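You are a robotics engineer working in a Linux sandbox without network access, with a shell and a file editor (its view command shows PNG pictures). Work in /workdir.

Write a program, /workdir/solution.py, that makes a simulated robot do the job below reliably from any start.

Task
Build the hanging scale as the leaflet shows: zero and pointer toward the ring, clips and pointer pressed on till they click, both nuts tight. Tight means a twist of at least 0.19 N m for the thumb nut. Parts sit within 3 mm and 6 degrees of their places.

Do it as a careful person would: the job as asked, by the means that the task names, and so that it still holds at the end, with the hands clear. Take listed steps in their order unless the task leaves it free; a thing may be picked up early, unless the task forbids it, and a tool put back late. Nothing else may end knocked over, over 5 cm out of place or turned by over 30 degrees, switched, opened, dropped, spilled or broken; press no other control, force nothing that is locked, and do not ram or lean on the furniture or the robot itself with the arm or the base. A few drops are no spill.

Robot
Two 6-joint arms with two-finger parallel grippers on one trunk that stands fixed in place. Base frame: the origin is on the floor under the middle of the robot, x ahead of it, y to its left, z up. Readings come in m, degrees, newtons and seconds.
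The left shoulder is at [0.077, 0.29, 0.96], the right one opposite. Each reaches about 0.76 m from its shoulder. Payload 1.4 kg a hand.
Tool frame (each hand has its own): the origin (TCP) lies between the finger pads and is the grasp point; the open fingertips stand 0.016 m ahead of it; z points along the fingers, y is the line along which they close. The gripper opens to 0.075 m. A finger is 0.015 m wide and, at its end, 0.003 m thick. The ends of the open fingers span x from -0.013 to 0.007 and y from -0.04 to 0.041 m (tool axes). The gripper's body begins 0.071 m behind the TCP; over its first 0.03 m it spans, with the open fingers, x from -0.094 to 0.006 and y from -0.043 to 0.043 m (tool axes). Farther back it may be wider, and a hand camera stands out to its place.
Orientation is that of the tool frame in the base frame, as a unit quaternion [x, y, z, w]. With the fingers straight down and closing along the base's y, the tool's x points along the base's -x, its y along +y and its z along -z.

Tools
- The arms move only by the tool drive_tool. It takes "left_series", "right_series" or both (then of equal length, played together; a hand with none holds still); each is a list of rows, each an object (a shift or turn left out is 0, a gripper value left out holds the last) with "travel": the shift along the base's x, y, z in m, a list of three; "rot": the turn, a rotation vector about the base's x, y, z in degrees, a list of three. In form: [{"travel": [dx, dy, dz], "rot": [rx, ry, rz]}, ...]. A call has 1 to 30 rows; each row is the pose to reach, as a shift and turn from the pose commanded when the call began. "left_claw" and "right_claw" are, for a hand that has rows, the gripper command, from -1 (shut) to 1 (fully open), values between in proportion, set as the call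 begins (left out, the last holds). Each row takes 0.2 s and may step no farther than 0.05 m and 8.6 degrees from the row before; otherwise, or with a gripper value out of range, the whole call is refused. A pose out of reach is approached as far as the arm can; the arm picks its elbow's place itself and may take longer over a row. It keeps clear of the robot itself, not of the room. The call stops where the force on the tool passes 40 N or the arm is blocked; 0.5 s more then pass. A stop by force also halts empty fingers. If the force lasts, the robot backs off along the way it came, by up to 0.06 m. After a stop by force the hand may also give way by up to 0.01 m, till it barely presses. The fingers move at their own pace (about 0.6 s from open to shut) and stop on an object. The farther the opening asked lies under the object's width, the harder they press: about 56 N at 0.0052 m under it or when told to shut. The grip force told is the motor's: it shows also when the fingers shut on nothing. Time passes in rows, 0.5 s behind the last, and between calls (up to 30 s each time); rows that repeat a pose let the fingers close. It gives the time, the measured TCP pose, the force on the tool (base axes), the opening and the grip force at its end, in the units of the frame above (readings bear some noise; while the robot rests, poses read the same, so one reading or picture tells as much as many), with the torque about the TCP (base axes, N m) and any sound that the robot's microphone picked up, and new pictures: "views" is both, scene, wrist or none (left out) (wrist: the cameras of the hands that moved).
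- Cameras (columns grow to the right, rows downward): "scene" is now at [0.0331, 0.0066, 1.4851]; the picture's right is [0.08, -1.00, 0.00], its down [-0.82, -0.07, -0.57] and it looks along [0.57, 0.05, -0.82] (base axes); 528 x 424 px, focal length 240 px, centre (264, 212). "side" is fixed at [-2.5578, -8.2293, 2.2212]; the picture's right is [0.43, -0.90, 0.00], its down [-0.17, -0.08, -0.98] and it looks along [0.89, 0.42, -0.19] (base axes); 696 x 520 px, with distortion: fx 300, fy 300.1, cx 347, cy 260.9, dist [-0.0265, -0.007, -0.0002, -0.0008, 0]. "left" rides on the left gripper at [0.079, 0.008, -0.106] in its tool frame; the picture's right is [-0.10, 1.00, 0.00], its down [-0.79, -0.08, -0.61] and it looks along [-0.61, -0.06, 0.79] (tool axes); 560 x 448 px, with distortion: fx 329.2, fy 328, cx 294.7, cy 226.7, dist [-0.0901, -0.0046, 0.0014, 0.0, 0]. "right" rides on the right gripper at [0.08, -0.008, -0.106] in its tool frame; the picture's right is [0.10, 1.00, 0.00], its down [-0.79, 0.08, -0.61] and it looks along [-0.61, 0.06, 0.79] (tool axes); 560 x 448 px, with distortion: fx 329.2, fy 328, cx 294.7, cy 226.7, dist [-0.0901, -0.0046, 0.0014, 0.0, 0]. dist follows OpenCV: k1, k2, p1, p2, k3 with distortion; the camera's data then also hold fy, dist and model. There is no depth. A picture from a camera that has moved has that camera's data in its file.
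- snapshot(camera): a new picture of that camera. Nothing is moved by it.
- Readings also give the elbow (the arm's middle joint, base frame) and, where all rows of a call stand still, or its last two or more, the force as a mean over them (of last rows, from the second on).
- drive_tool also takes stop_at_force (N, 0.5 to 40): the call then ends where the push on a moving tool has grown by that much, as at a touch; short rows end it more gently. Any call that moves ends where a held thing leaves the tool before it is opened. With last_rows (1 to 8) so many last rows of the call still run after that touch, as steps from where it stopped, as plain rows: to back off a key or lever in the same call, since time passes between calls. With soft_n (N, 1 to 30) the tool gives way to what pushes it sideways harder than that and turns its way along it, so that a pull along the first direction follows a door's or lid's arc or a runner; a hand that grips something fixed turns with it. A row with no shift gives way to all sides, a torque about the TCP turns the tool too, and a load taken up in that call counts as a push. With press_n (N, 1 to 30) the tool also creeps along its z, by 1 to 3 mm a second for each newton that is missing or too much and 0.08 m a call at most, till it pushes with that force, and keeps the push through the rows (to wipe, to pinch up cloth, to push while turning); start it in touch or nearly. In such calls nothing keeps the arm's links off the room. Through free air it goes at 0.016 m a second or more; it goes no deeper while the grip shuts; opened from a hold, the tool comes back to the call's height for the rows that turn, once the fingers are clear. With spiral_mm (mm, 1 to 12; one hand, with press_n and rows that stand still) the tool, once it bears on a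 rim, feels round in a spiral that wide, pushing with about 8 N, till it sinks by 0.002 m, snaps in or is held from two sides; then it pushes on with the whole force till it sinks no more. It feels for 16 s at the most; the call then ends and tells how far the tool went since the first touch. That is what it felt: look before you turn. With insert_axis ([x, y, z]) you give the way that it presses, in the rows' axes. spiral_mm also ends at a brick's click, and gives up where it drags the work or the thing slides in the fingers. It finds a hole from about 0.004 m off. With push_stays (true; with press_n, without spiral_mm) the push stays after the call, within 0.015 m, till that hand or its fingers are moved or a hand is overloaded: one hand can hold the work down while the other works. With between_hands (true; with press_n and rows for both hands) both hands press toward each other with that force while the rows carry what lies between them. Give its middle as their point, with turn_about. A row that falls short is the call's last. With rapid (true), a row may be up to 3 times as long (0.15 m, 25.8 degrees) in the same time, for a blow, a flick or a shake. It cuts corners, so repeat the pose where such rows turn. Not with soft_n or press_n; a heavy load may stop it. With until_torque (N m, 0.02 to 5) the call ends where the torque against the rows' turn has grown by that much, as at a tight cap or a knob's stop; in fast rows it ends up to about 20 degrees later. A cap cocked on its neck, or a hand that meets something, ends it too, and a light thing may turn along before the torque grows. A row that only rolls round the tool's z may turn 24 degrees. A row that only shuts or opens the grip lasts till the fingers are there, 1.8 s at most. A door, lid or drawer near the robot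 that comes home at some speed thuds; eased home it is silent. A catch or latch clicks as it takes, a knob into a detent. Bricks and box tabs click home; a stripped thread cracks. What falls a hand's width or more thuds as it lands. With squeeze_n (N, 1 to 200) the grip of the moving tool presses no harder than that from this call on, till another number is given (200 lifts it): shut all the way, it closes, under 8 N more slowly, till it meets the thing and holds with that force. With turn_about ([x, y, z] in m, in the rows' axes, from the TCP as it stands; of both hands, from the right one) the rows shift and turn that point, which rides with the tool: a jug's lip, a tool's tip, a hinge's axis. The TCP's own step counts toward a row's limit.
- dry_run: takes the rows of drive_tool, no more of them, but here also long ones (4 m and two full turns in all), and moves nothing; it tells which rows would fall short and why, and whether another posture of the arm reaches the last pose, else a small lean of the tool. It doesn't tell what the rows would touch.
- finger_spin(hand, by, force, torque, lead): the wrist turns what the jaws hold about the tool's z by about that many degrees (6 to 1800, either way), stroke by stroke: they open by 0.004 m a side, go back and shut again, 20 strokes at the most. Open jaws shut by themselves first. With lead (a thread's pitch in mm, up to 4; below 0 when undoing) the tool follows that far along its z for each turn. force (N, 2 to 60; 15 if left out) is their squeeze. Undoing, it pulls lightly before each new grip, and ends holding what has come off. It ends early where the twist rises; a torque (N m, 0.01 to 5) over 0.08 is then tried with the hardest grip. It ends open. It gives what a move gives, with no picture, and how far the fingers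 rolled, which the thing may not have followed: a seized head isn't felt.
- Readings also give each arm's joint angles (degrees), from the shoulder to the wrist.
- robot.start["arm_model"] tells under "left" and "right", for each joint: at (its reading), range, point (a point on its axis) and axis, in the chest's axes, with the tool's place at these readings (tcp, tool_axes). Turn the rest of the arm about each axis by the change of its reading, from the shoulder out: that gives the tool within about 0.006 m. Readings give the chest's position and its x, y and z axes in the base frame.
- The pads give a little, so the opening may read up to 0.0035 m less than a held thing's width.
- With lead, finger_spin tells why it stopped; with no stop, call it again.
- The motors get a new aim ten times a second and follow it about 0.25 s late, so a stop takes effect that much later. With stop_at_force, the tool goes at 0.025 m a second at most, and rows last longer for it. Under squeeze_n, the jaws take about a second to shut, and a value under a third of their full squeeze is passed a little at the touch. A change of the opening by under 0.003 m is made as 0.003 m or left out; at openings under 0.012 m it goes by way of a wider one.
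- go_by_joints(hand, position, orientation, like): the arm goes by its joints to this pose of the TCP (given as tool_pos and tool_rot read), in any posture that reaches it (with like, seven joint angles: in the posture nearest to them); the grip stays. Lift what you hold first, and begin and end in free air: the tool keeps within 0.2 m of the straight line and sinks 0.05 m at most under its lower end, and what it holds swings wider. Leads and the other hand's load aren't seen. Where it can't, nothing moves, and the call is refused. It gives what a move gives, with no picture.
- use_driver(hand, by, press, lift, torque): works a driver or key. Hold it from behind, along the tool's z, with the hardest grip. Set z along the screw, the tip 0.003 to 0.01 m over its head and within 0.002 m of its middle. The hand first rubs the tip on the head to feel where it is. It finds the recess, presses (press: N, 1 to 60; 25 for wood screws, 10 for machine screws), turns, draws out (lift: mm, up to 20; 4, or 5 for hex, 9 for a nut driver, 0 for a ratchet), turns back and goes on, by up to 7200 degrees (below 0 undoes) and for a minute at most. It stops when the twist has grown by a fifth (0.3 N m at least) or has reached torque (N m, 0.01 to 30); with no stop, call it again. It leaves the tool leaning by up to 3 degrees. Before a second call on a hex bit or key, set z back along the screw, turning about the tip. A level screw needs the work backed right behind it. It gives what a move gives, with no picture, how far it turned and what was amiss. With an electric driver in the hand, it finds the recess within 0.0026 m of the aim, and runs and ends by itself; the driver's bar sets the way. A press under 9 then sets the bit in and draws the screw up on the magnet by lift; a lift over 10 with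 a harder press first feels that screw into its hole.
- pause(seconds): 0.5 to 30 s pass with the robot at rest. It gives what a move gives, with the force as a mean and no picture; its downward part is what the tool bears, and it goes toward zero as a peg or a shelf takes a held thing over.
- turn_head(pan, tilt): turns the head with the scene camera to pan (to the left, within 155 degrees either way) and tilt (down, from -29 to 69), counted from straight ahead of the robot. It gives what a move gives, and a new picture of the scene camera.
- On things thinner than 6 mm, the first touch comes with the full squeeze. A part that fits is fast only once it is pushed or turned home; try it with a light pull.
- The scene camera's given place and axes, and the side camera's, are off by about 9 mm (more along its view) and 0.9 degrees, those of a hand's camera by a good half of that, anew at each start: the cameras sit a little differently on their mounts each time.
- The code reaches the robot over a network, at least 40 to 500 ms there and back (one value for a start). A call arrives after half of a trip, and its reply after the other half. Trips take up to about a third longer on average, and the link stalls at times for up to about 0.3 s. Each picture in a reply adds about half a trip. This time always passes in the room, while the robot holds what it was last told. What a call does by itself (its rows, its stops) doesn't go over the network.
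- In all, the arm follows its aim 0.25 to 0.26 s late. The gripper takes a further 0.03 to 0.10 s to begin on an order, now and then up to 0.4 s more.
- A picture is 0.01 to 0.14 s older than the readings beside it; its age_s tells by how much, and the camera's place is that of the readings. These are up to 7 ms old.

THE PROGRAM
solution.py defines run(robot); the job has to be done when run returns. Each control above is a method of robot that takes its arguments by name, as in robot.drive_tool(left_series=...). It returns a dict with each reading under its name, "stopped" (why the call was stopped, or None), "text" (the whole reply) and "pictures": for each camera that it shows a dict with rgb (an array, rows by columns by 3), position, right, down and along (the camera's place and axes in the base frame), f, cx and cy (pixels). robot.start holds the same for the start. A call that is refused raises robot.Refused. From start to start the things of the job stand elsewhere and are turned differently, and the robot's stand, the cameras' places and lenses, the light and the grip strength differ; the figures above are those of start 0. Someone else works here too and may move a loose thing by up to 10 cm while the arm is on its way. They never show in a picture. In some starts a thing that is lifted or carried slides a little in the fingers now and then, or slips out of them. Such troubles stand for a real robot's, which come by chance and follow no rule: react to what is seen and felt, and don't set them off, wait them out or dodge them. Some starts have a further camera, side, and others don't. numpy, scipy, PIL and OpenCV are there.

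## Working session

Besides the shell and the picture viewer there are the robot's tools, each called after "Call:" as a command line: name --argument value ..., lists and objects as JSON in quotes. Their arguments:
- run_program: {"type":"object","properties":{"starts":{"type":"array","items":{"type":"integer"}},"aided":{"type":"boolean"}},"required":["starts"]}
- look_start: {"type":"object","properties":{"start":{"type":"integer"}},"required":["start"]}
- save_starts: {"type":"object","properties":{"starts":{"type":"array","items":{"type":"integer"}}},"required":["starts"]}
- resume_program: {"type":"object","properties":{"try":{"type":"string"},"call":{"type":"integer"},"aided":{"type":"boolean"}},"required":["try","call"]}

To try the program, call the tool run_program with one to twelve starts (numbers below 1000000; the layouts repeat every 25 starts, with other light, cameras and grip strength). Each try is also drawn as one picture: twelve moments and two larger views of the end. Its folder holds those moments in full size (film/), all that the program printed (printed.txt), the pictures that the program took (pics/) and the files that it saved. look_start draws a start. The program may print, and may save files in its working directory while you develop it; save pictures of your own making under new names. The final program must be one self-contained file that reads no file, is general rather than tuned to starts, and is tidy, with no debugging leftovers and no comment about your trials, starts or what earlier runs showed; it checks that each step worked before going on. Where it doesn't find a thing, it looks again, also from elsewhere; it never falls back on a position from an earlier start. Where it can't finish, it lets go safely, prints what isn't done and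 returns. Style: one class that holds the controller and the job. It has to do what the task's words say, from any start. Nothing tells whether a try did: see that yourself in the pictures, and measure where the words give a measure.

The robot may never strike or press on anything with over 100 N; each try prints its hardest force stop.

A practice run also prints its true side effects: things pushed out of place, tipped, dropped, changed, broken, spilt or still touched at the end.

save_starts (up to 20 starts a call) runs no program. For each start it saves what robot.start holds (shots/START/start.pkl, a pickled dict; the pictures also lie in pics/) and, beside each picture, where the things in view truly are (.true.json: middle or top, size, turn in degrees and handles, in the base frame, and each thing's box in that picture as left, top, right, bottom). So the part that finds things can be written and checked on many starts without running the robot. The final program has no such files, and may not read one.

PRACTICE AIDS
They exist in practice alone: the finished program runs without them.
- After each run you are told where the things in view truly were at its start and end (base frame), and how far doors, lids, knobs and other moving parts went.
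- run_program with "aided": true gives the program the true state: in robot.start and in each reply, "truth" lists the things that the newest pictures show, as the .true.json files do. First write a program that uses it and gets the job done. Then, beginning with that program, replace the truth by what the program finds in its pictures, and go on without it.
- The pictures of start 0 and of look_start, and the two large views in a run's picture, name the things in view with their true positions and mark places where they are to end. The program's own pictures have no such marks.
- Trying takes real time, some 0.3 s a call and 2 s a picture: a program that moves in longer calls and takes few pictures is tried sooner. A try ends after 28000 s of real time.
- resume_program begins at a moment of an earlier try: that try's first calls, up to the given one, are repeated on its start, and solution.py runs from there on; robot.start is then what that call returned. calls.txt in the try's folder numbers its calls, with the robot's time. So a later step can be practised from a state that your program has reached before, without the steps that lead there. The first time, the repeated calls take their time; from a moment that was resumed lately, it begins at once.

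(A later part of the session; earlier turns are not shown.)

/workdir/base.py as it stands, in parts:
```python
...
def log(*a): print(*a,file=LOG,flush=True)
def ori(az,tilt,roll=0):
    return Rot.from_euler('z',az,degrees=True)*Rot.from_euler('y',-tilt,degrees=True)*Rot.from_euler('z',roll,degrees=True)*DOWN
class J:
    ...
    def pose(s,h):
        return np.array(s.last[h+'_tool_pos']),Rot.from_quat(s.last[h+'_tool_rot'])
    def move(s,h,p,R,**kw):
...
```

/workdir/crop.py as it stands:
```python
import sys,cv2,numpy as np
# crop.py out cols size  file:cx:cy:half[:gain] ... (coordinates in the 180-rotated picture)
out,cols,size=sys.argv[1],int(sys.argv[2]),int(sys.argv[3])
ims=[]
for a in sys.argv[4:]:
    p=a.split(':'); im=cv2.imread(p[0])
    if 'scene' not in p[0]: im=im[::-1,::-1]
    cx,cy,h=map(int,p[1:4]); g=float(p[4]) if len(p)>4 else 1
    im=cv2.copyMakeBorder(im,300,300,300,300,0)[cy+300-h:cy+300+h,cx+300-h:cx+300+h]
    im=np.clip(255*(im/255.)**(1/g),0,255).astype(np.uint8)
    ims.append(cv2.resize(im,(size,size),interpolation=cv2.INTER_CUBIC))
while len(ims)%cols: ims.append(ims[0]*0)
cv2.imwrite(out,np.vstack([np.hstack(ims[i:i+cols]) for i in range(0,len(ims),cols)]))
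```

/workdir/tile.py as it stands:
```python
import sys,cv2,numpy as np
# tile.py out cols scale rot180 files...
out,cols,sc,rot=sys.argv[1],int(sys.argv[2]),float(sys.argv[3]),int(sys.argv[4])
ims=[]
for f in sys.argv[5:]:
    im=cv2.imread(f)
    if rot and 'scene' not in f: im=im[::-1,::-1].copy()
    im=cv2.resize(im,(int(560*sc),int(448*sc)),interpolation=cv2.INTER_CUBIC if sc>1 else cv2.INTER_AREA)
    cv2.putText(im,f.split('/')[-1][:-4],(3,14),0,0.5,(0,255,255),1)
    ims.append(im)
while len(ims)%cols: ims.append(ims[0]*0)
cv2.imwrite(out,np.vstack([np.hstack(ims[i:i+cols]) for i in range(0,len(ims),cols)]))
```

View /workdir/v/a.png

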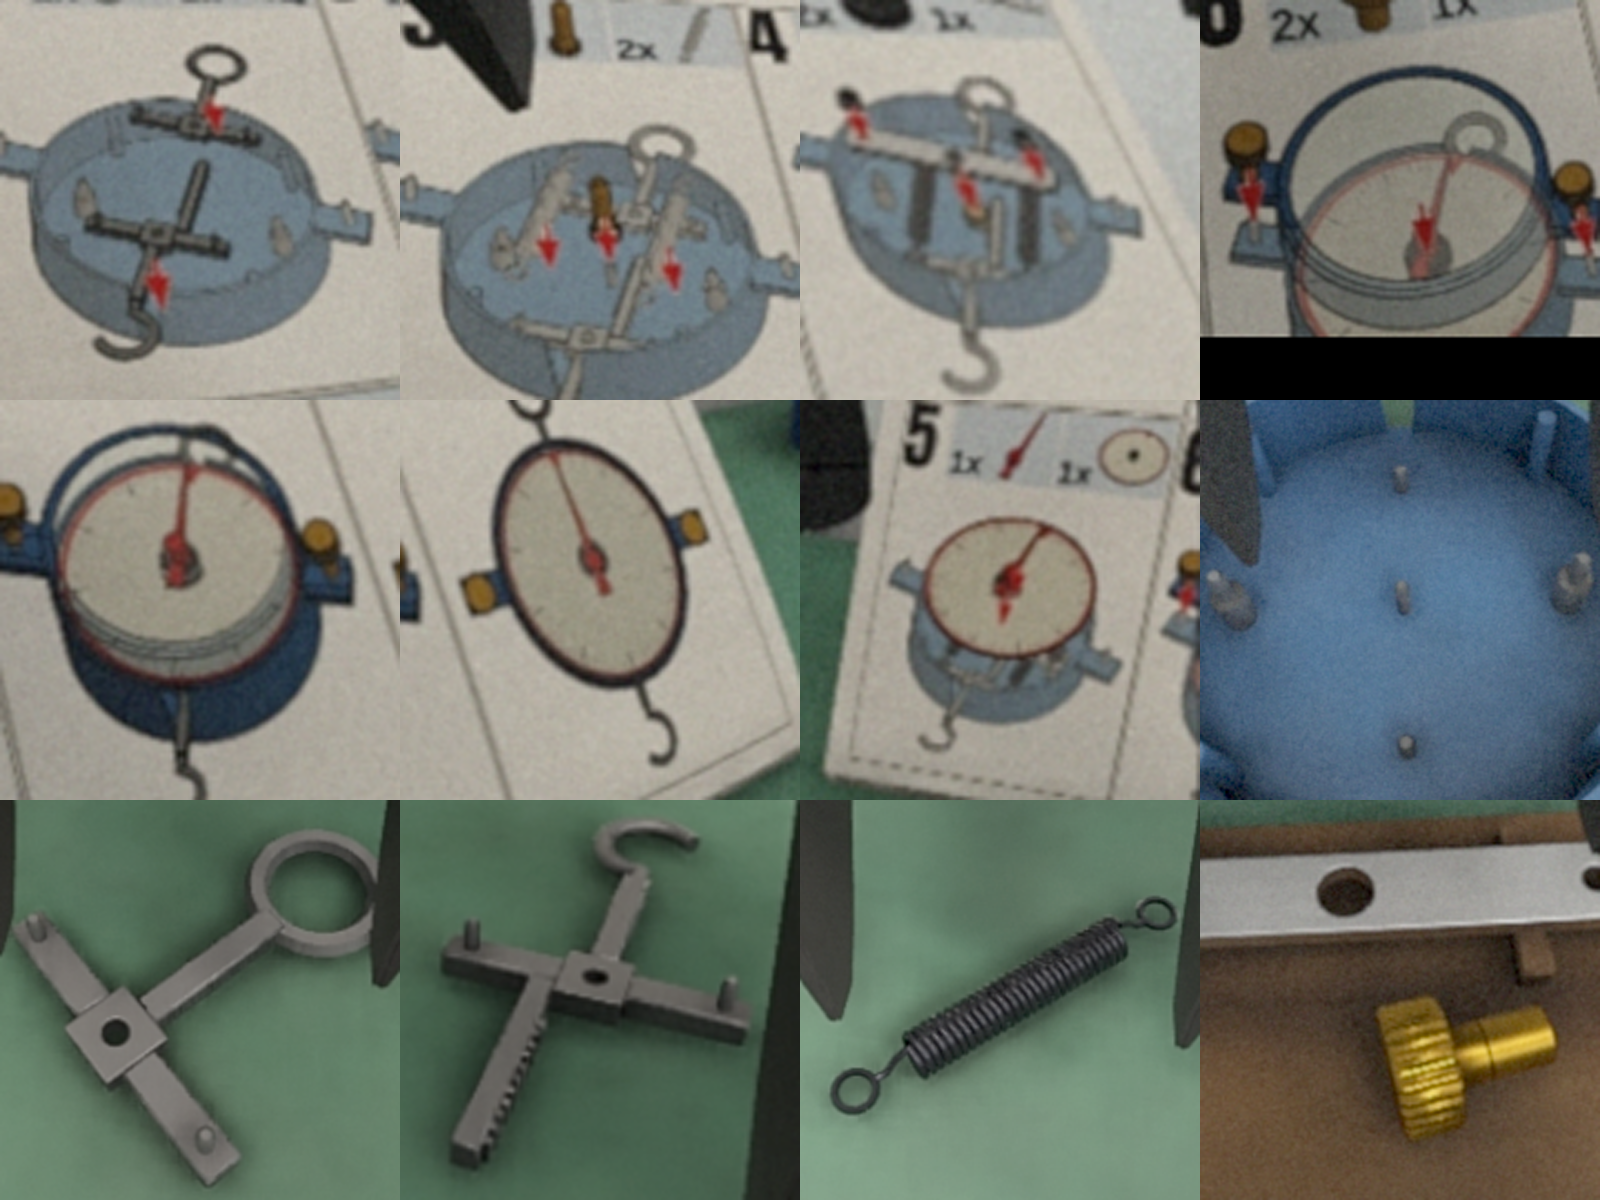

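```bash
cd /workdir
cat > vis.py <<'E'
import numpy as np, cv2
from scipy.spatial.transform import Rotation as Rot
MM = 1e-3
COLOURS = {'blue': (45, 95, 160), 'steel': (120, 118, 118), 'black': (30, 30, 33), 'brass': (175, 130, 30),
           'zinc': (205, 205, 210), 'paper': (225, 215, 205), 'red': (200, 25, 25), 'wood': (120, 75, 40),
           'bench': (75, 125, 90), 'hand': (45, 43, 43)}
MATERIALS = list(COLOURS)
ALBEDO = np.array(list(COLOURS.values()), float)


def frame(pos=(0, 0, 0), rot=None, yaw=0.0):
    T = np.eye(4)
    T[:3, :3] = Rot.from_euler('z', yaw, degrees=True).as_matrix() if rot is None else rot
    T[:3, 3] = pos
    return T


def inv(T):
    return frame(-T[:3, :3].T @ T[:3, 3], T[:3, :3].T)


def carry(T, points):
    return np.asarray(points) @ T[:3, :3].T + T[:3, 3]


def twist(x):
    return frame(x[:3], Rot.from_rotvec(x[3:]).as_matrix())


def untwist(T):
    return np.r_[T[:3, 3], Rot.from_matrix(T[:3, :3]).as_rotvec()]


def unit(v):
    return v / np.maximum(np.linalg.norm(v, axis=-1, keepdims=True), 1e-12)


def hull(corners, material, drawn=True):
    """A convex solid from its corners (mm)."""
    from scipy.spatial import ConvexHull
    v = np.array(corners, float) * MM
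    planes = ConvexHull(v).equations
    planes = planes[np.sort(np.unique(planes.round(6) + 0.0, axis=0, return_index=True)[1])]
    on = np.abs(v @ planes[:, :3].T + planes[:, 3]) < 1e-7
    lines = [(v[i], v[j]) for i in range(len(v)) for j in range(i) if (on[i] & on[j]).sum() >= 2]
    return dict(planes=planes, lines=lines if drawn else [], material=MATERIALS.index(material), corners=v,
                centre=v.mean(0), reach=np.linalg.norm(v - v.mean(0), axis=1).max())


def prism(outline, z0, z1, material):
    return hull([(x, y, z) for z in (z0, z1) for x, y in outline], material)


def box(x0, x1, y0, y1, z0, z1, material):
    return prism([(x0, y0), (x1, y0), (x1, y1), (x0, y1)], z0, z1, material)


def tube(x, y, z0, z1, radius, material, bore=0.0, arc=None, lying=False):
    """A cylinder or tube along z (mm). Lying: along y, with y for its height. arc limits it to a range of degrees."""
    R = np.array([[1., 0, 0], [0, 0, 1], [0, -1, 0]]) if lying else np.eye(3)
    centre = np.array((x, (z0 + z1) / 2, y) if lying else (x, y, (z0 + z1) / 2)) * MM
    half = abs(z1 - z0) / 2 * MM
    return dict(R=R, centre=centre, half=half, radius=radius * MM, bore=bore * MM, material=MATERIALS.index(material),
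                arc=None if arc is None else np.radians(arc), reach=np.hypot(half, radius * MM))


def hit_solid(s, eye, rays):
    """Distance to a solid along each ray from the eye (inf: none), and the normal there."""
    with np.errstate(divide='ignore', invalid='ignore'):
        if 'planes' in s:
            N = s['planes'][:, :3]
            rate, gap = rays @ N.T, N @ eye + s['planes'][:, 3]
            t = -gap / rate
            enter = np.where(rate < 0, t, -np.inf)
            near, far = enter.max(1), np.where(rate >= 0, t, np.inf).min(1)
            return np.where((near < far) & (near > 0), near, np.inf), N[enter.argmax(1)]
        o, d = (eye - s['centre']) @ s['R'], rays @ s['R']
        a, b = d[:, 0] ** 2 + d[:, 1] ** 2, d[:, :2] @ o[:2]
        best, normal = np.full(len(d), np.inf), np.zeros_like(d)
        cap = np.sign(o[2])
        for radius, side in ((s['radius'], 1), (s['bore'], -1), (None, 0)):
            if radius == 0:
                continue
            if side:
                t = (-b - side * np.sqrt(b * b - a * (o[:2] @ o[:2] - radius ** 2))) / a
                p = o + t[:, None] * d
                ok, n = np.abs(p[:, 2]) <= s['half'], p * (side / radius, side / radius, 0)
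            else:
                t = (cap * s['half'] - o[2]) / d[:, 2]
                p = o + t[:, None] * d
                r = np.hypot(p[:, 0], p[:, 1])
                ok, n = (r <= s['radius']) & (r >= s['bore']), np.broadcast_to((0, 0, cap), d.shape)
            ok &= (t > 0) & (t < best)
            if s['arc'] is not None:
                ok &= (np.arctan2(p[:, 1], p[:, 0]) - s['arc'][0]) % (2 * np.pi) <= s['arc'][1] - s['arc'][0]
            best[ok], normal[ok] = t[ok], n[ok]
        return best, normal @ s['R'].T


def cast(scene, rays):
    """What the rays from the camera meet in a scene of (solids, pose in the camera): distance, normal, material, body."""
    dist, normal = np.full(len(rays), np.inf), np.zeros_like(rays)
    material, body = np.full(len(rays), MATERIALS.index('bench')), np.full(len(rays), -1)
    for k, (solids, T) in enumerate(scene):
        eye, local = inv(T)[:3, 3], rays @ T[:3, :3]
        for s in solids:
            to = s['centre'] - eye
            near = np.flatnonzero(to @ to - (local @ to) ** 2 < s['reach'] ** 2 + 1e-9)
            if len(near):
                t, n = hit_solid(s, eye, local[near])
                first = t < dist[near]
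                i = near[first]
                dist[i], normal[i], material[i], body[i] = t[first], n[first] @ T[:3, :3].T, s['material'], k
    return dist, normal, material, body


def outline(solids, eye, step, counts=None):
    """Points and directions along every edge and contour of the solids as seen from the eye, hidden or not."""
    points, ways, used = [], [], []

    def count(length, least):
        used.append(max(least, int(length / step)) if counts is None else counts[len(used)])
        return (np.arange(used[-1]) + 0.5) / used[-1]

    def line(a, b):
        u = count(np.linalg.norm(b - a), 1)
        points.append(a + u[:, None] * (b - a))
        ways.append(np.tile(unit(b - a), (len(u), 1)))

    for s in solids:
        if 'planes' in s:
            for a, b in s['lines']:
                line(a, b)
            continue
        a0, a1 = (0, 2 * np.pi) if s['arc'] is None else s['arc']
        up = s['R'][:, 2] * s['half']
        spoke = lambda a: np.stack([np.cos(a), np.sin(a), 0 * a], -1) @ s['R'].T
        for r in filter(None, (s['radius'], s['bore'])):
            a = a0 + (a1 - a0) * count(r * (a1 - a0), 12)
            for end in (up, -up):
                points.append(s['centre'] + end + r * spoke(a))
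                ways.append(spoke(a + np.pi / 2))
        o = (eye - s['centre']) @ s['R']
        spread = np.arccos(min(1.0, s['radius'] / max(np.hypot(o[0], o[1]), 1e-9)))
        uprights = [(s['radius'], np.arctan2(o[1], o[0]) + k * spread) for k in (1, -1)]
        if s['arc'] is not None:
            uprights += [(r, a) for r in (s['radius'], s['bore']) for a in (a0, a1)]
        for r, a in uprights:
            foot = s['centre'] + r * spoke(np.float64(a))
            line(foot - up, foot + up)
    return np.vstack(points), np.vstack(ways), used


def project(view, p):
    """Pixels of points in the camera's frame."""
    k1, k2, p1, p2, k3 = view['dist']
    z = np.maximum(p[..., 2], 1e-3)
    x, y = p[..., 0] / z, p[..., 1] / z
    r = np.minimum(x * x + y * y, 2.0)
    g = 1 + r * (k1 + r * (k2 + r * k3))
    K = view['K']
    return np.stack([K[0, 0] * (x * g + 2 * p1 * x * y + p2 * (r + 2 * x * x)) + K[0, 2],
                     K[1, 1] * (y * g + p1 * (r + 2 * y * y) + 2 * p2 * x * y) + K[1, 2]], -1)


def rays_at(view, pixels):
    stop = (cv2.TERM_CRITERIA_COUNT, 12, 0)
    xy = cv2.undistortPointsIter(np.array(pixels, float).reshape(-1, 1, 2), view['K'], view['dist'], None, None, stop)[:, 0]
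    return unit(np.c_[xy, np.ones(len(xy))])


def make_view(picture):
    K = np.array([[picture['f'], 0, picture['cx']], [0, picture.get('fy', picture['f']), picture['cy']], [0, 0, 1.]])
    axes = Rot.from_matrix(np.array([picture['right'], picture['down'], picture['along']]).T).as_matrix()
    rgb = np.ascontiguousarray(picture['rgb'])
    gain = 100.0 / max(np.percentile(rgb.max(2), 70), 20)
    tone = np.log(cv2.GaussianBlur(rgb.astype(np.float32), (0, 0), 0.7) * np.float32(gain) + 25)
    return dict(K=K, dist=np.array(picture.get('dist', np.zeros(5)), float), rgb=rgb, tone=tone,
                read=frame(picture['position'], axes))


def sample(image, pixels):
    grid = pixels.astype(np.float32)
    return cv2.remap(image, grid[..., 0], grid[..., 1], cv2.INTER_LINEAR, borderMode=cv2.BORDER_REPLICATE)


def edges(view, solids, T, others, up, spacing=3.0, ground=None):
    """The edges of a body that should show in a view, with the change of colour to be expected across each."""
    step = spacing * np.linalg.norm(T[:3, 3]) / view['K'][0, 0]
    P, W, counts = outline(solids, inv(T)[:3, 3], step)
    p = carry(T, P)
    uv = project(view, p)
    h, w = view['rgb'].shape[:2]
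    keep = np.flatnonzero((p[:, 2] > 0.02) & (uv[:, 0] > 4) & (uv[:, 0] < w - 5) & (uv[:, 1] > 4) & (uv[:, 1] < h - 5))
    scene = [(solids, T)] + list(others)
    keep = keep[cast(scene, unit(p[keep]))[0] > np.linalg.norm(p[keep], axis=1) - 0.5 * MM]
    if len(keep) == 0:
        return None
    along = unit(project(view, carry(T, P[keep] + 1e-4 * W[keep])) - uv[keep])
    across = along[:, ::-1] * (1, -1)
    sides = []
    for sign in (-1, 1):
        dist, normal, material, body = cast(scene, rays_at(view, uv[keep] + sign * 1.2 * across))
        if ground is not None:
            material[body < 0] = MATERIALS.index(ground)
        shade = np.where(body < 0, 1.0, 0.62 + 0.38 * np.maximum(normal @ up, -0.3))
        sides.append((np.log(ALBEDO[material] * shade[:, None] * 0.8 + 25), body, dist))
    change = sides[1][0] - sides[0][0]
    size = np.linalg.norm(change, axis=1)
    good = (size > 0.15) & ((sides[0][1] == 0) | (sides[1][1] == 0))
    keep = keep[good]
    return dict(P=P[keep], W=W[keep], change=change[good] / size[good, None], size=size[good], index=keep,
                counts=counts, across=across[good])


def find_edges(view, e, T, reach):
    """Where each expected edge lies in the picture: its pixel, its normal, its offset along that, and its strength."""
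    uv = project(view, carry(T, e['P']))
    across = unit(project(view, carry(T, e['P'] + 1e-4 * e['W'])) - uv)[:, ::-1] * (1, -1)
    s = np.arange(-reach - 1, reach + 1.01, 0.5)
    line = uv[:, None] + s[None, :, None] * across[:, None]
    along = across[:, None, ::-1] * (1, -1)
    profile = sum(sample(view['tone'], line + k * along) for k in (-1, 0, 1)) / 3
    profile = np.einsum('nsc,nc->ns', profile, e['change'])
    slope, s = profile[:, 2:] - profile[:, :-2], s[1:-1]
    mid = slope[:, 1:-1]
    peak = (mid >= slope[:, :-2]) & (mid > slope[:, 2:]) & (mid > 0.012)
    merit = np.where(peak, np.minimum(mid, 0.25 * e['size'][:, None]) * np.exp(-0.5 * (s[1:-1] / (0.7 * reach)) ** 2), 0)
    i, n = merit.argmax(1) + 1, np.arange(len(uv))
    a, b, c = slope[n, i - 1], slope[n, i], slope[n, i + 1]
    offset = s[i] + 0.25 * np.clip((a - c) / np.minimum(a - 2 * b + c, -1e-9), -1, 1)
    return uv, across, offset, np.where(merit.max(1) > 0, b, 0)


def pose_rates(view, P, T, across):
    """How far each edge point moves along its normal (px) for a shift and a turn of the body in its own axes."""
    p = carry(T, P)
    uv = project(view, p)
    g = np.stack([((project(view, p + 1e-5 * T[:3, k]) - uv) * across).sum(1) / 1e-5 for k in range(3)], 1)
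    return np.hstack([g, np.cross(P, g)])


def slide(view, e, T, reach):
    """The shift in the picture, within reach px, at which the expected edges show best, as a new pose."""
    uv = project(view, carry(T, e['P']))
    pick = slice(None, None, max(1, len(uv) // 250))
    if 'slopes' not in view:
        soft = cv2.GaussianBlur(view['tone'], (0, 0), 1.0)
        view['slopes'] = [cv2.Sobel(soft, cv2.CV_32F, *d, scale=0.125) for d in ((1, 0), (0, 1))]
    gx, gy = [cv2.copyMakeBorder(g, reach, reach, reach, reach, cv2.BORDER_CONSTANT) for g in view['slopes']]
    n = 2 * reach + 1
    total = np.zeros((n, n), np.float32)
    for (u, v), (nx, ny), change, size in zip(np.rint(uv[pick]).astype(int), e['across'][pick], e['change'][pick], e['size'][pick]):
        g = (gx[v:v + n, u:u + n] * nx + gy[v:v + n, u:u + n] * ny) @ change
        total += np.clip(g, -0.03, 0.04 + 0.05 * size)
    dv, du = np.array(np.unravel_index(total.argmax(), total.shape)) - reach
    a, b = rays_at(view, [uv.mean(0), uv.mean(0) + (du, dv)])
    return frame(rot=Rot.from_rotvec(np.cross(a, b)).as_matrix()) @ T


def fit(view, solids, T0, spread, others=(), up=None, reaches=(8, 5, 3, 2), search=0, ground=None, start=None, spacing=3.0):
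    """The pose of a body in the camera's frame from its edges, given a guess T0 that is good to spread."""
    prior = np.diag(1 / np.square(spread)) if np.ndim(spread) == 1 else np.linalg.inv(spread)
    up = T0[:3, 2] if up is None else up
    T = T0 if start is None else start
    lost = dict(T=T0, share=0.0, count=0, cov=np.linalg.inv(prior), rms=9.0)
    if search:
        e = edges(view, solids, T, others, up, spacing, ground)
        if e is None or len(e['P']) < 10:
            return lost
        T = slide(view, e, T, search)
    for reach in reaches:
        e = edges(view, solids, T, others, up, spacing, ground)
        if e is None or len(e['P']) < 10:
            return lost
        for _ in range(2):
            uv, across, offset, strength = find_edges(view, e, T, reach)
            J = pose_rates(view, e['P'], T, across)
            x, off = np.zeros(6), untwist(inv(T0) @ T)
            for _ in range(4):
                miss = offset - J @ x
                w = np.minimum(strength / 0.08, 1) / (1 + (miss / (0.25 * reach)) ** 2) ** 2 / (0.4 * reach) ** 2
                H = J.T @ (w[:, None] * J) + prior
                x = np.linalg.solve(H, J.T @ (w * offset) - prior @ off)
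            T = T @ twist(x)
    good = (strength > 0.025) & (np.abs(miss) < 1.0)
    return dict(T=T, share=np.average(good, weights=np.minimum(e['size'], 0.8)), count=int(good.sum()), cov=np.linalg.inv(H),
                rms=float(np.sqrt(np.mean(miss[good] ** 2))) if good.any() else 9.0)
E
cat > dev.py <<'E'
from vis import *
import json,glob,os
np.set_printoptions(precision=2,suppress=True,linewidth=200)
def load(f):
    f=f[:-4] if f.endswith('.png') else f
    p=json.load(open(f+'.json')); p['rgb']=cv2.imread(f+'.png')[...,::-1]
    v=make_view(p); v['name']=f; return v
def draw(v,items,others=(),scale=2,gamma=1.4,centre=None,half=None,size=None):
    im=(255*(v['rgb'][...,::-1]/255.)**(1/gamma)).astype(np.uint8)
    pts=[]
    for k,(solids,T) in enumerate(items):
        e=edges(v,solids,T,[it for j,it in enumerate(items) if j!=k]+list(others),v['read'][2,:3],spacing=1.5)
        pts.append(project(v,carry(T,e['P'])) if e else np.zeros((0,2)))
    x0=y0=0
    if size:
        if centre is None:
            centre=(pts[0].max(0)+pts[0].min(0))/2; half=half or int((pts[0].max(0)-pts[0].min(0)).max()/2+10)
        x0,y0=int(centre[0])-half,int(centre[1])-half
        im=cv2.copyMakeBorder(im,400,400,400,400,0)[y0+400:y0+400+2*half,x0+400:x0+400+2*half]; scale=size/(2*half)
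        im=cv2.resize(im,(size,size),interpolation=cv2.INTER_CUBIC)
    else: im=cv2.resize(im,None,fx=scale,fy=scale,interpolation=cv2.INTER_CUBIC)
    for k,uv in enumerate(pts):
        for u in ((uv-(x0,y0)+0.5)*scale-0.5).round().astype(int):
            if 0<=u[0]<im.shape[1] and 0<=u[1]<im.shape[0]: im[u[1],u[0]]=[(0,255,255),(255,0,255),(0,255,0),(255,255,0)][k%4]
    return im[::-1,::-1].copy()
def sheet(ims,cols,out='v/a.png'):
    ims=list(ims)
    while len(ims)%cols: ims.append(ims[0]*0)
    cv2.imwrite(out,np.vstack([np.hstack(ims[i:i+cols]) for i in range(0,len(ims),cols)]))
def ground(v,uv,z,C=None):
    """back-project pixels given in the 180-rotated picture onto height z of frame C (camera pose)"""
    C=v['read'] if C is None else C
    r=rays_at(v,np.array([559,447])-np.array(uv,float).reshape(-1,2))@C[:3,:3].T
    return C[:3,3]+r*((z-C[2,3])/r[:,2])[:,None]
E
python3 - <<'E'
from dev import *
from scipy.optimize import least_squares
# hand-picked points (rotated pictures): stud tips L,R ; post tips L,R ; pin tips far, centre, near ; pillars FL FR NL NR
obs={'010':[(66,274),(442,254),(163,300),(353,288),(256,253),(258,307),(262,388),(180,232),(329,223),(150,386),(371,371)],
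'012':[(33,254),(448,235),(140,279),(346,267),(245,218),(246,283),(248,369),None,(324,188),(130,374),(361,362)],
'013':[(84,343),None,(201,317),None,(246,229),(289,277),(341,346),None,(307,172),(263,403),(431,279)],
'014':[(68,386),(306,123),(174,321),(278,190),(173,239),(236,257),(309,292),(96,267),(211,166),(279,358),None],
'015':[(56,184),(378,304),(120,239),(280,303),(235,235),(192,281),(144,349),(172,190),(307,232),(51,291),(215,385)],
'017':[(48,244),(442,226),(145,288),(351,278),(251,266),(249,301),(247,376),None,(326,228),(111,345),(376,333)]}
V={k:load(f'runs/006_start18/pics/{k}_left') for k in obs}
Tc=frame((.525,.2,.758),yaw=-90)
def pts(p):
    sx,sz,px,pz,fy,fz,cz,ny,lx,ly=p
    return np.array([(-sx,0,sz),(sx,0,sz),(-px,0,pz),(px,0,pz),(0,fy,fz),(0,0,cz),(0,-ny,fz),(-lx,ly,40),(lx,ly,40),(-lx,-ly,40),(lx,-ly,40)])*MM
def res(x):
    r=[(x[0]-107)*10]
    for i,k in enumerate(obs):
        T=inv(V[k]['read'])@Tc@twist(x[10+6*i:16+6*i]); uv=np.array([559,447])-project(V[k],carry(T,pts(x[:10])))
        for a,b in zip(uv,obs[k]):
            if b: r+=list(a-b)
    return np.array(r)
x=least_squares(res,np.r_[107,66,60,40,50,18,22,50,50,58,np.zeros(36)],x_scale='jac')
print(x.x[:10],np.sqrt(np.mean(x.fun**2)))
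for i,k in enumerate(obs):
    t=x.x[10+6*i:16+6*i]; C=Tc@inv(inv(V[k]['read'])@Tc@twist(t))
    print(k,(C[:3,3]-V[k]['read'][:3,3])*1000,np.degrees(Rot.from_matrix(C[:3,:3]@V[k]['read'][:3,:3].T).as_rotvec()))
import pickle; pickle.dump({k:inv(V[k]['read'])@Tc@twist(x.x[10+6*i:16+6*i]) for i,k in enumerate(obs)},open('caseT.pkl','wb'))
E
```

```text
[107.    62.37  58.53  32.95  52.79  13.95  20.56  48.42  54.28  54.33] 0.6858921328670426
010 [ 9.27 -4.4  -9.43] [-0.09 -0.38  2.58]
012 [  7.78  -9.03 -12.26] [ 1.01 -0.89  2.08]
013 [  3.46 -10.8   -9.4 ] [ 0.46 -0.42  2.31]
014 [ -3.72 -10.91  -8.39] [ 0.36 -0.33  2.53]
015 [ 10.72  -1.25 -10.75] [ 0.33 -1.27  2.61]
017 [ 9.35 -8.44 -5.98] [-0.53 -0.66  2.54]
```

```bash
cd /workdir; cat base.py > solution.py; cat >> solution.py <<'E'
def run(robot):
    j=J(robot)
    def grip(h,c,**kw):
        j.last=robot.drive_tool(**{h+'_series':[{'travel':[0,0,0]}]*3,h+'_claw':c},**kw); log('grip',j.last[h+'_grip_width'],j.last[h+'_finger_force'])
    # own fingers at several openings, over plain bench
    j.move('right',[0.42,-0.45,0.88],ori(0,0))
    for c in (1,0,-0.6,-1): grip('right',c,views='wrist')
    grip('right',1)
    # the left hand seen from the right camera
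    j.move('right',[0.36,-0.12,0.93],ori(80,40))
    for az in (0,-60,-90,-120,60,90):
        j.move('left',[0.38,0.13,0.88],ori(az,0))
        j.last=robot.snapshot(camera='right'); log('snap',j.last['left_tool_pos'],j.last['left_tool_rot'])
    j.move('right',[0.36,-0.3,0.95],ori(0,0))
    # take the wall
    a=np.radians(150); p=np.array([0.525+0.084*np.cos(a),0.2+0.084*np.sin(a),0.9])
    grip('left',-0.3)
    j.move('left',p,ori(60,0),views='wrist')
    p[2]=0.83; j.move('left',p,ori(60,0),views='wrist')
    p[2]=0.795; j.move('left',p,ori(60,0),views='wrist',stop_at_force=15)
    grip('left',-1,views='wrist')
    log(j.last['text'])
    p[2]=0.88; j.move('left',p,ori(60,0),views='both')
    log(j.last['text'])
    p[0]-=0.16; p[1]-=0.1; j.move('left',p,ori(60,0),views='both')
    p[2]=0.775; j.move('left',p,ori(60,0),views='both',stop_at_force=15)
    log(j.last['text'])
    grip('left',-0.3)
    p[2]=0.95; j.move('left',p,ori(60,0),views='both')
E
```

```text
(no output)
```

Call:
run_program --starts '[18]'

```text
start 18: the program crashed; ended at 15 s after 9 calls; force stops 0; side effects: none; picture: runs/007_start18/film.png
truly, at the start (base frame, m): ring hanger middle [0.41, -0.365, 0.748], turned -136.0 degrees; hook bar middle [0.62, -0.022, 0.748], turned 88.0 degrees; coil spring middle [0.372, 0.281, 0.746], turned 12.0 degrees; coil spring middle [0.391, -0.164, 0.746], turned -139.0 degrees; brass pinion middle [0.42, 0.395, 0.778], turned -90.0 degrees; bearing bridge middle [0.42, 0.542, 0.76], turned -90.0 degrees; scale dial middle [0.622, -0.237, 0.745], turned -94.0 degrees; glazed cover middle [0.692, 0.594, 0.755], turned 166.0 degrees; scale pointer middle [0.361, -0.015, 0.746], turned 10.0 degrees; thumb nut middle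 [0.382, 0.518, 0.761], turned -79.0 degrees; push clip middle [0.327, 0.549, 0.748], turned -101.0 degrees; thumb nut middle [0.518, 0.371, 0.753], turned -82.0 degrees; scale case middle [0.525, 0.2, 0.791], turned -90.0 degrees
truly, at the end (base frame, m): ring hanger middle [0.41, -0.365, 0.748], turned -136.0 degrees; hook bar middle [0.62, -0.022, 0.748], turned 88.0 degrees; coil spring middle [0.372, 0.281, 0.746], turned 12.0 degrees; coil spring middle [0.391, -0.164, 0.746], turned -139.0 degrees; brass pinion middle [0.42, 0.395, 0.778], turned -90.0 degrees; bearing bridge middle [0.42, 0.542, 0.76], turned -90.0 degrees; scale dial middle [0.622, -0.237, 0.745], turned -94.0 degrees; glazed cover middle [0.692, 0.594, 0.755], turned 166.0 degrees; scale pointer middle [0.361, -0.015, 0.746], turned 10.0 degrees; push clip middle [0.65, 0.235, 0.746], turned -157.0 degrees; thumb nut middle [0.382, 0.518, 0.761], turned -79.0 degrees; push clip middle [0.327, 0.549, 0.748], turned -101.0 degrees; thumb nut middle [0.518, 0.371, 0.753], turned -82.0 degrees; scale case middle [0.525, 0.2, 0.791], turned -90.0 degrees
Traceback (most recent call last):
  File "solution.py", line 42, in run
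    j.last=robot.snapshot(camera='right'); log('snap',j.last['left_tool_pos'],j.last['left_tool_rot'])
                                                      ~~~~~~^^^^^^^^^^^^^^^^^
KeyError: 'left_tool_pos'
```

```bash
cd /workdir; R=$(ls -d runs/* | tail -1); grep -E "^(left |right |grip|snap|left_ft|left_wrist|sound|stopped)" $R/log.txt | cut -c1-170;  python3 tile.py v/a.png 4 0.75 1 $(ls $R/pics/*right.png | tail -n +2) $(ls $R/pics/*left.png | tail -n +3 | head -4) $(ls $R/pics/*scene.png | tail -n 3|head -2)
```

```text
right [ 0.42 -0.45  0.88] [0.4182, -0.4516, 0.8809] [-20.5, 37.5, 0.0, 77.2, 64.9, 90.3, -20.4] None []
grip 0.075 0.0
grip 0.0379 0.1
grip 0.015 0.1
grip 0.0 43.9
grip 0.075 0.1
right [ 0.36 -0.12  0.93] [0.361, -0.1198, 0.9288] [20.7, 4.0, 0.0, 115.9, 37.5, 56.8, -52.3] None []
left [0.38 0.13 0.88] [0.3788, 0.1291, 0.8806] [25.2, 31.1, 0.0, 87.5, 61.2, 89.8, 25.1] None []
```

View /workdir/v/a.png

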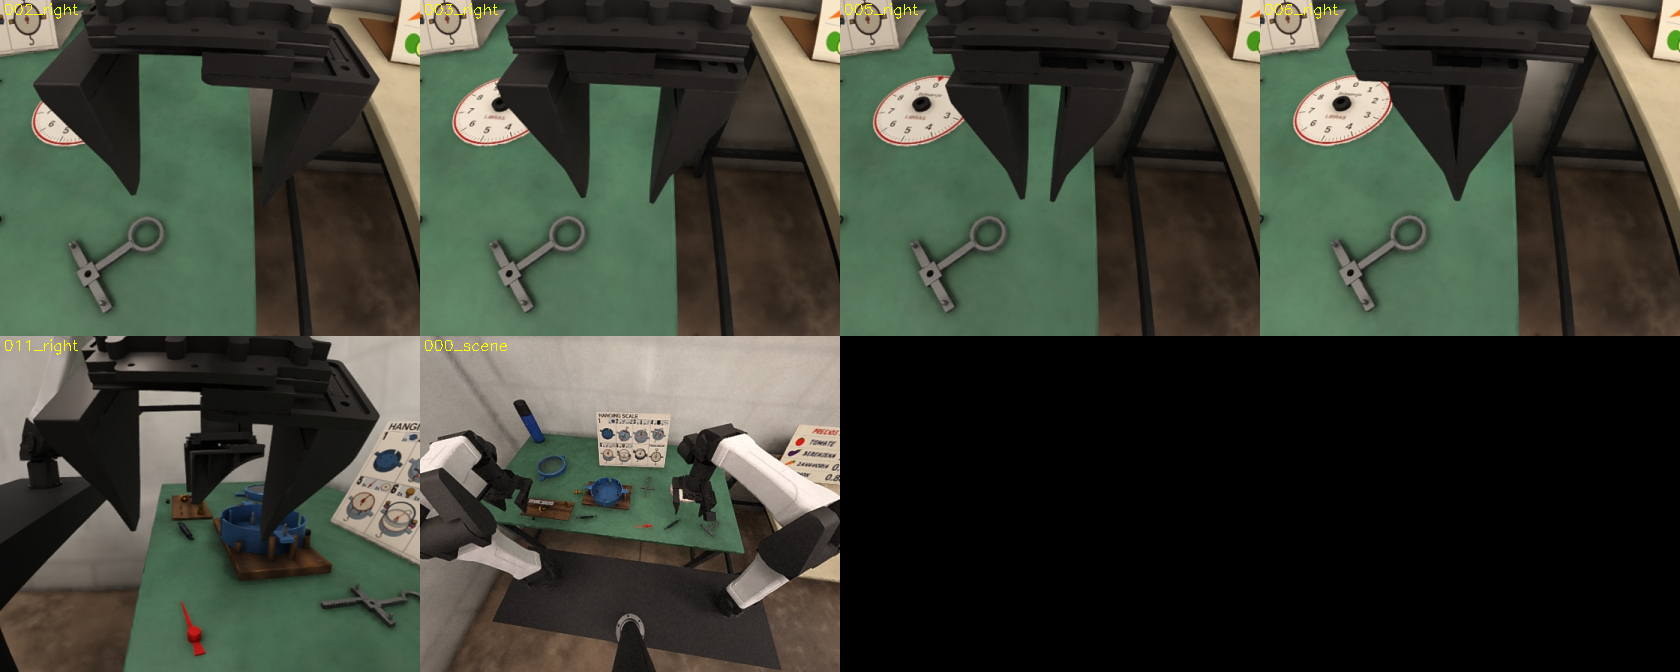

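```bash
cd /workdir; python3 - <<'E'
s=open('solution.py').read()
s=s.replace("j.last=robot.snapshot(camera='right')","robot.snapshot(camera='right')")
s=s.replace("""    j.move('right',[0.42,-0.45,0.88],ori(0,0))
    for c in (1,0,-0.6,-1): grip('right',c,views='wrist')
    grip('right',1)
""","")
s=s.replace("[0.36,-0.12,0.93],ori(80,40)","[0.33,-0.04,1.03],ori(80,52)").replace("(0,-60,-90,-120,60,90)","(0,-90,90)").replace("[0.38,0.13,0.88]","[0.35,0.13,0.83]")
open('solution.py','w').write(s)
E
```

```text
(no output)
```

Call:
run_program --starts '[18]'

```text
start 18: the program ran to its end; ended at 36 s after 18 calls; force stops 0; side effects: none; picture: runs/008_start18/film.png
truly, at the start (base frame, m): ring hanger middle [0.41, -0.365, 0.748], turned -136.0 degrees; hook bar middle [0.62, -0.022, 0.748], turned 88.0 degrees; coil spring middle [0.372, 0.281, 0.746], turned 12.0 degrees; coil spring middle [0.391, -0.164, 0.746], turned -139.0 degrees; brass pinion middle [0.42, 0.395, 0.778], turned -90.0 degrees; bearing bridge middle [0.42, 0.542, 0.76], turned -90.0 degrees; scale dial middle [0.622, -0.237, 0.745], turned -94.0 degrees; glazed cover middle [0.692, 0.594, 0.755], turned 166.0 degrees; scale pointer middle [0.361, -0.015, 0.746], turned 10.0 degrees; thumb nut middle [0.382, 0.518, 0.761], turned -79.0 degrees; push clip middle [0.327, 0.549, 0.748], turned -101.0 degrees; thumb nut middle [0.518, 0.371, 0.753], turned -82.0 degrees; scale case middle [0.525, 0.2, 0.791], turned -90.0 degrees
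truly, at the end (base frame, m): ring hanger middle [0.41, -0.365, 0.748], turned -136.0 degrees; hook bar middle [0.62, -0.022, 0.748], turned 88.0 degrees; coil spring middle [0.372, 0.281, 0.746], turned 12.0 degrees; coil spring middle [0.391, -0.164, 0.746], turned -139.0 degrees; brass pinion middle [0.42, 0.395, 0.778], turned -90.0 degrees; bearing bridge middle [0.42, 0.542, 0.76], turned -90.0 degrees; scale dial middle [0.622, -0.237, 0.745], turned -94.0 degrees; glazed cover middle [0.692, 0.594, 0.755], turned 166.0 degrees; scale pointer middle [0.361, -0.015, 0.746], turned 10.0 degrees; push clip middle [0.65, 0.235, 0.746], turned -157.0 degrees; thumb nut middle [0.382, 0.518, 0.761], turned -79.0 degrees; scale case middle [0.382, 0.126, 0.794], turned -70.0 degrees
```

```bash
cd /workdir; R=$(ls -d runs/* | tail -1); grep -E "^(left |right |grip|snap|left_ft|left_wrist|sound|stopped)" $R/log.txt | cut -c1-170;  python3 tile.py v/a.png 3 0.9 1 $(ls $R/pics/*right.png | tail -n +2 | head -3) $(ls $R/pics/*left.png | tail -n +5 | head -2) $(ls $R/pics/*scene.png | tail -n 1)
```

```text
right [ 0.33 -0.04  1.03] [0.3294, -0.0408, 1.0296] [32.1, -5.2, 0.0, 108.9, 35.8, 54.7, -33.8] None []
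left [0.35 0.13 0.83] [0.347, 0.1302, 0.831] [27.1, 29.5, 0.0, 102.2, 48.4, 89.9, 26.9] None []
snap [0.347, 0.1302, 0.831] [0.001, 1.0, -0.001, -0.002]
left [0.35 0.13 0.83] [0.3524, 0.1298, 0.829] [36.1, 27.8, 0.0, 105.4, 46.7, 89.8, -53.3] None []
snap [0.3524, 0.1298, 0.829] [0.703, 0.711, -0.002, 0.001]
left [0.35 0.13 0.83] [0.3501, 0.1311, 0.8286] [23.3, 19.6, 0.0, 117.7, 43.3, 90.0, 112.7] None []
snap [0.3501, 0.1311, 0.8286] [-0.703, 0.711, 0.005, -0.001]
right [ 0.36 -0.3   0.95] [0.3611, -0.298, 0.9514] [0.2, 15.9, 0.0, 92.8, 70.9, 89.5, -0.5] None []
grip 0.0266 0.0
left [0.4523 0.242  0.9   ] [0.4518, 0.24, 0.9021] [3.0, 33.0, 0.0, 79.7, 67.1, 90.0, 63.5] None []
left [0.4523 0.242  0.83  ] [0.4525, 0.2421, 0.8316] [2.7, 37.7, 0.0, 88.7, 53.4, 90.0, 62.7] None []
left [0.4523 0.242  0.795 ] [0.4514, 0.2422, 0.799] [2.6, 41.1, 0.0, 91.1, 48.2, 89.6, 62.4] None []
grip 0.0134 56.7
left_ft_force: [2.7, 0.6, 10.0]
left_wrist_torque: [0.15, 0.76, -0.72]
left joints allow a turn about the tool's z of: [190.0, -50.0]
left [0.4523 0.242  0.88  ] [0.4422, 0.2466, 0.869] [2.6, 35.1, 0.0, 84.2, 63.6, 91.3, 64.9] None []
left_ft_force: [8.5, -0.8, -6.4]
left_wrist_torque: [-0.03, 0.37, -0.04]
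left joints allow a turn about the tool's z of: [190.0, -50.0]
left [0.2923 0.142  0.88  ] [0.2904, 0.1469, 0.88] [24.7, 6.6, 0.0, 121.0, 53.3, 90.4, 84.9] None []
left [0.2923 0.142  0.775 ] [0.2986, 0.1377, 0.7869] [25.6, 19.4, 0.0, 130.5, 28.7, 90.3, 86.0] stopped in row 4 (left hand): the force on the tool changed by as much as 
left_ft_force: [-0.5, 1.2, 1.9]
left_wrist_torque: [0.03, -0.19, 0.0]
left joints allow a turn about the tool's z of: [220.0, -30.0]
stopped in row 4 (left hand): the force on the tool changed by as much as was asked; the commanded pose now lies on the row's line, as far along as the tool got
grip 0.0263 0.0
left [0.2923 0.142  0.95  ] [0.2902, 0.1418, 0.948] [25.6, 1.8, 0.0, 110.0, 67.8, 90.2, 85.7] None []
```

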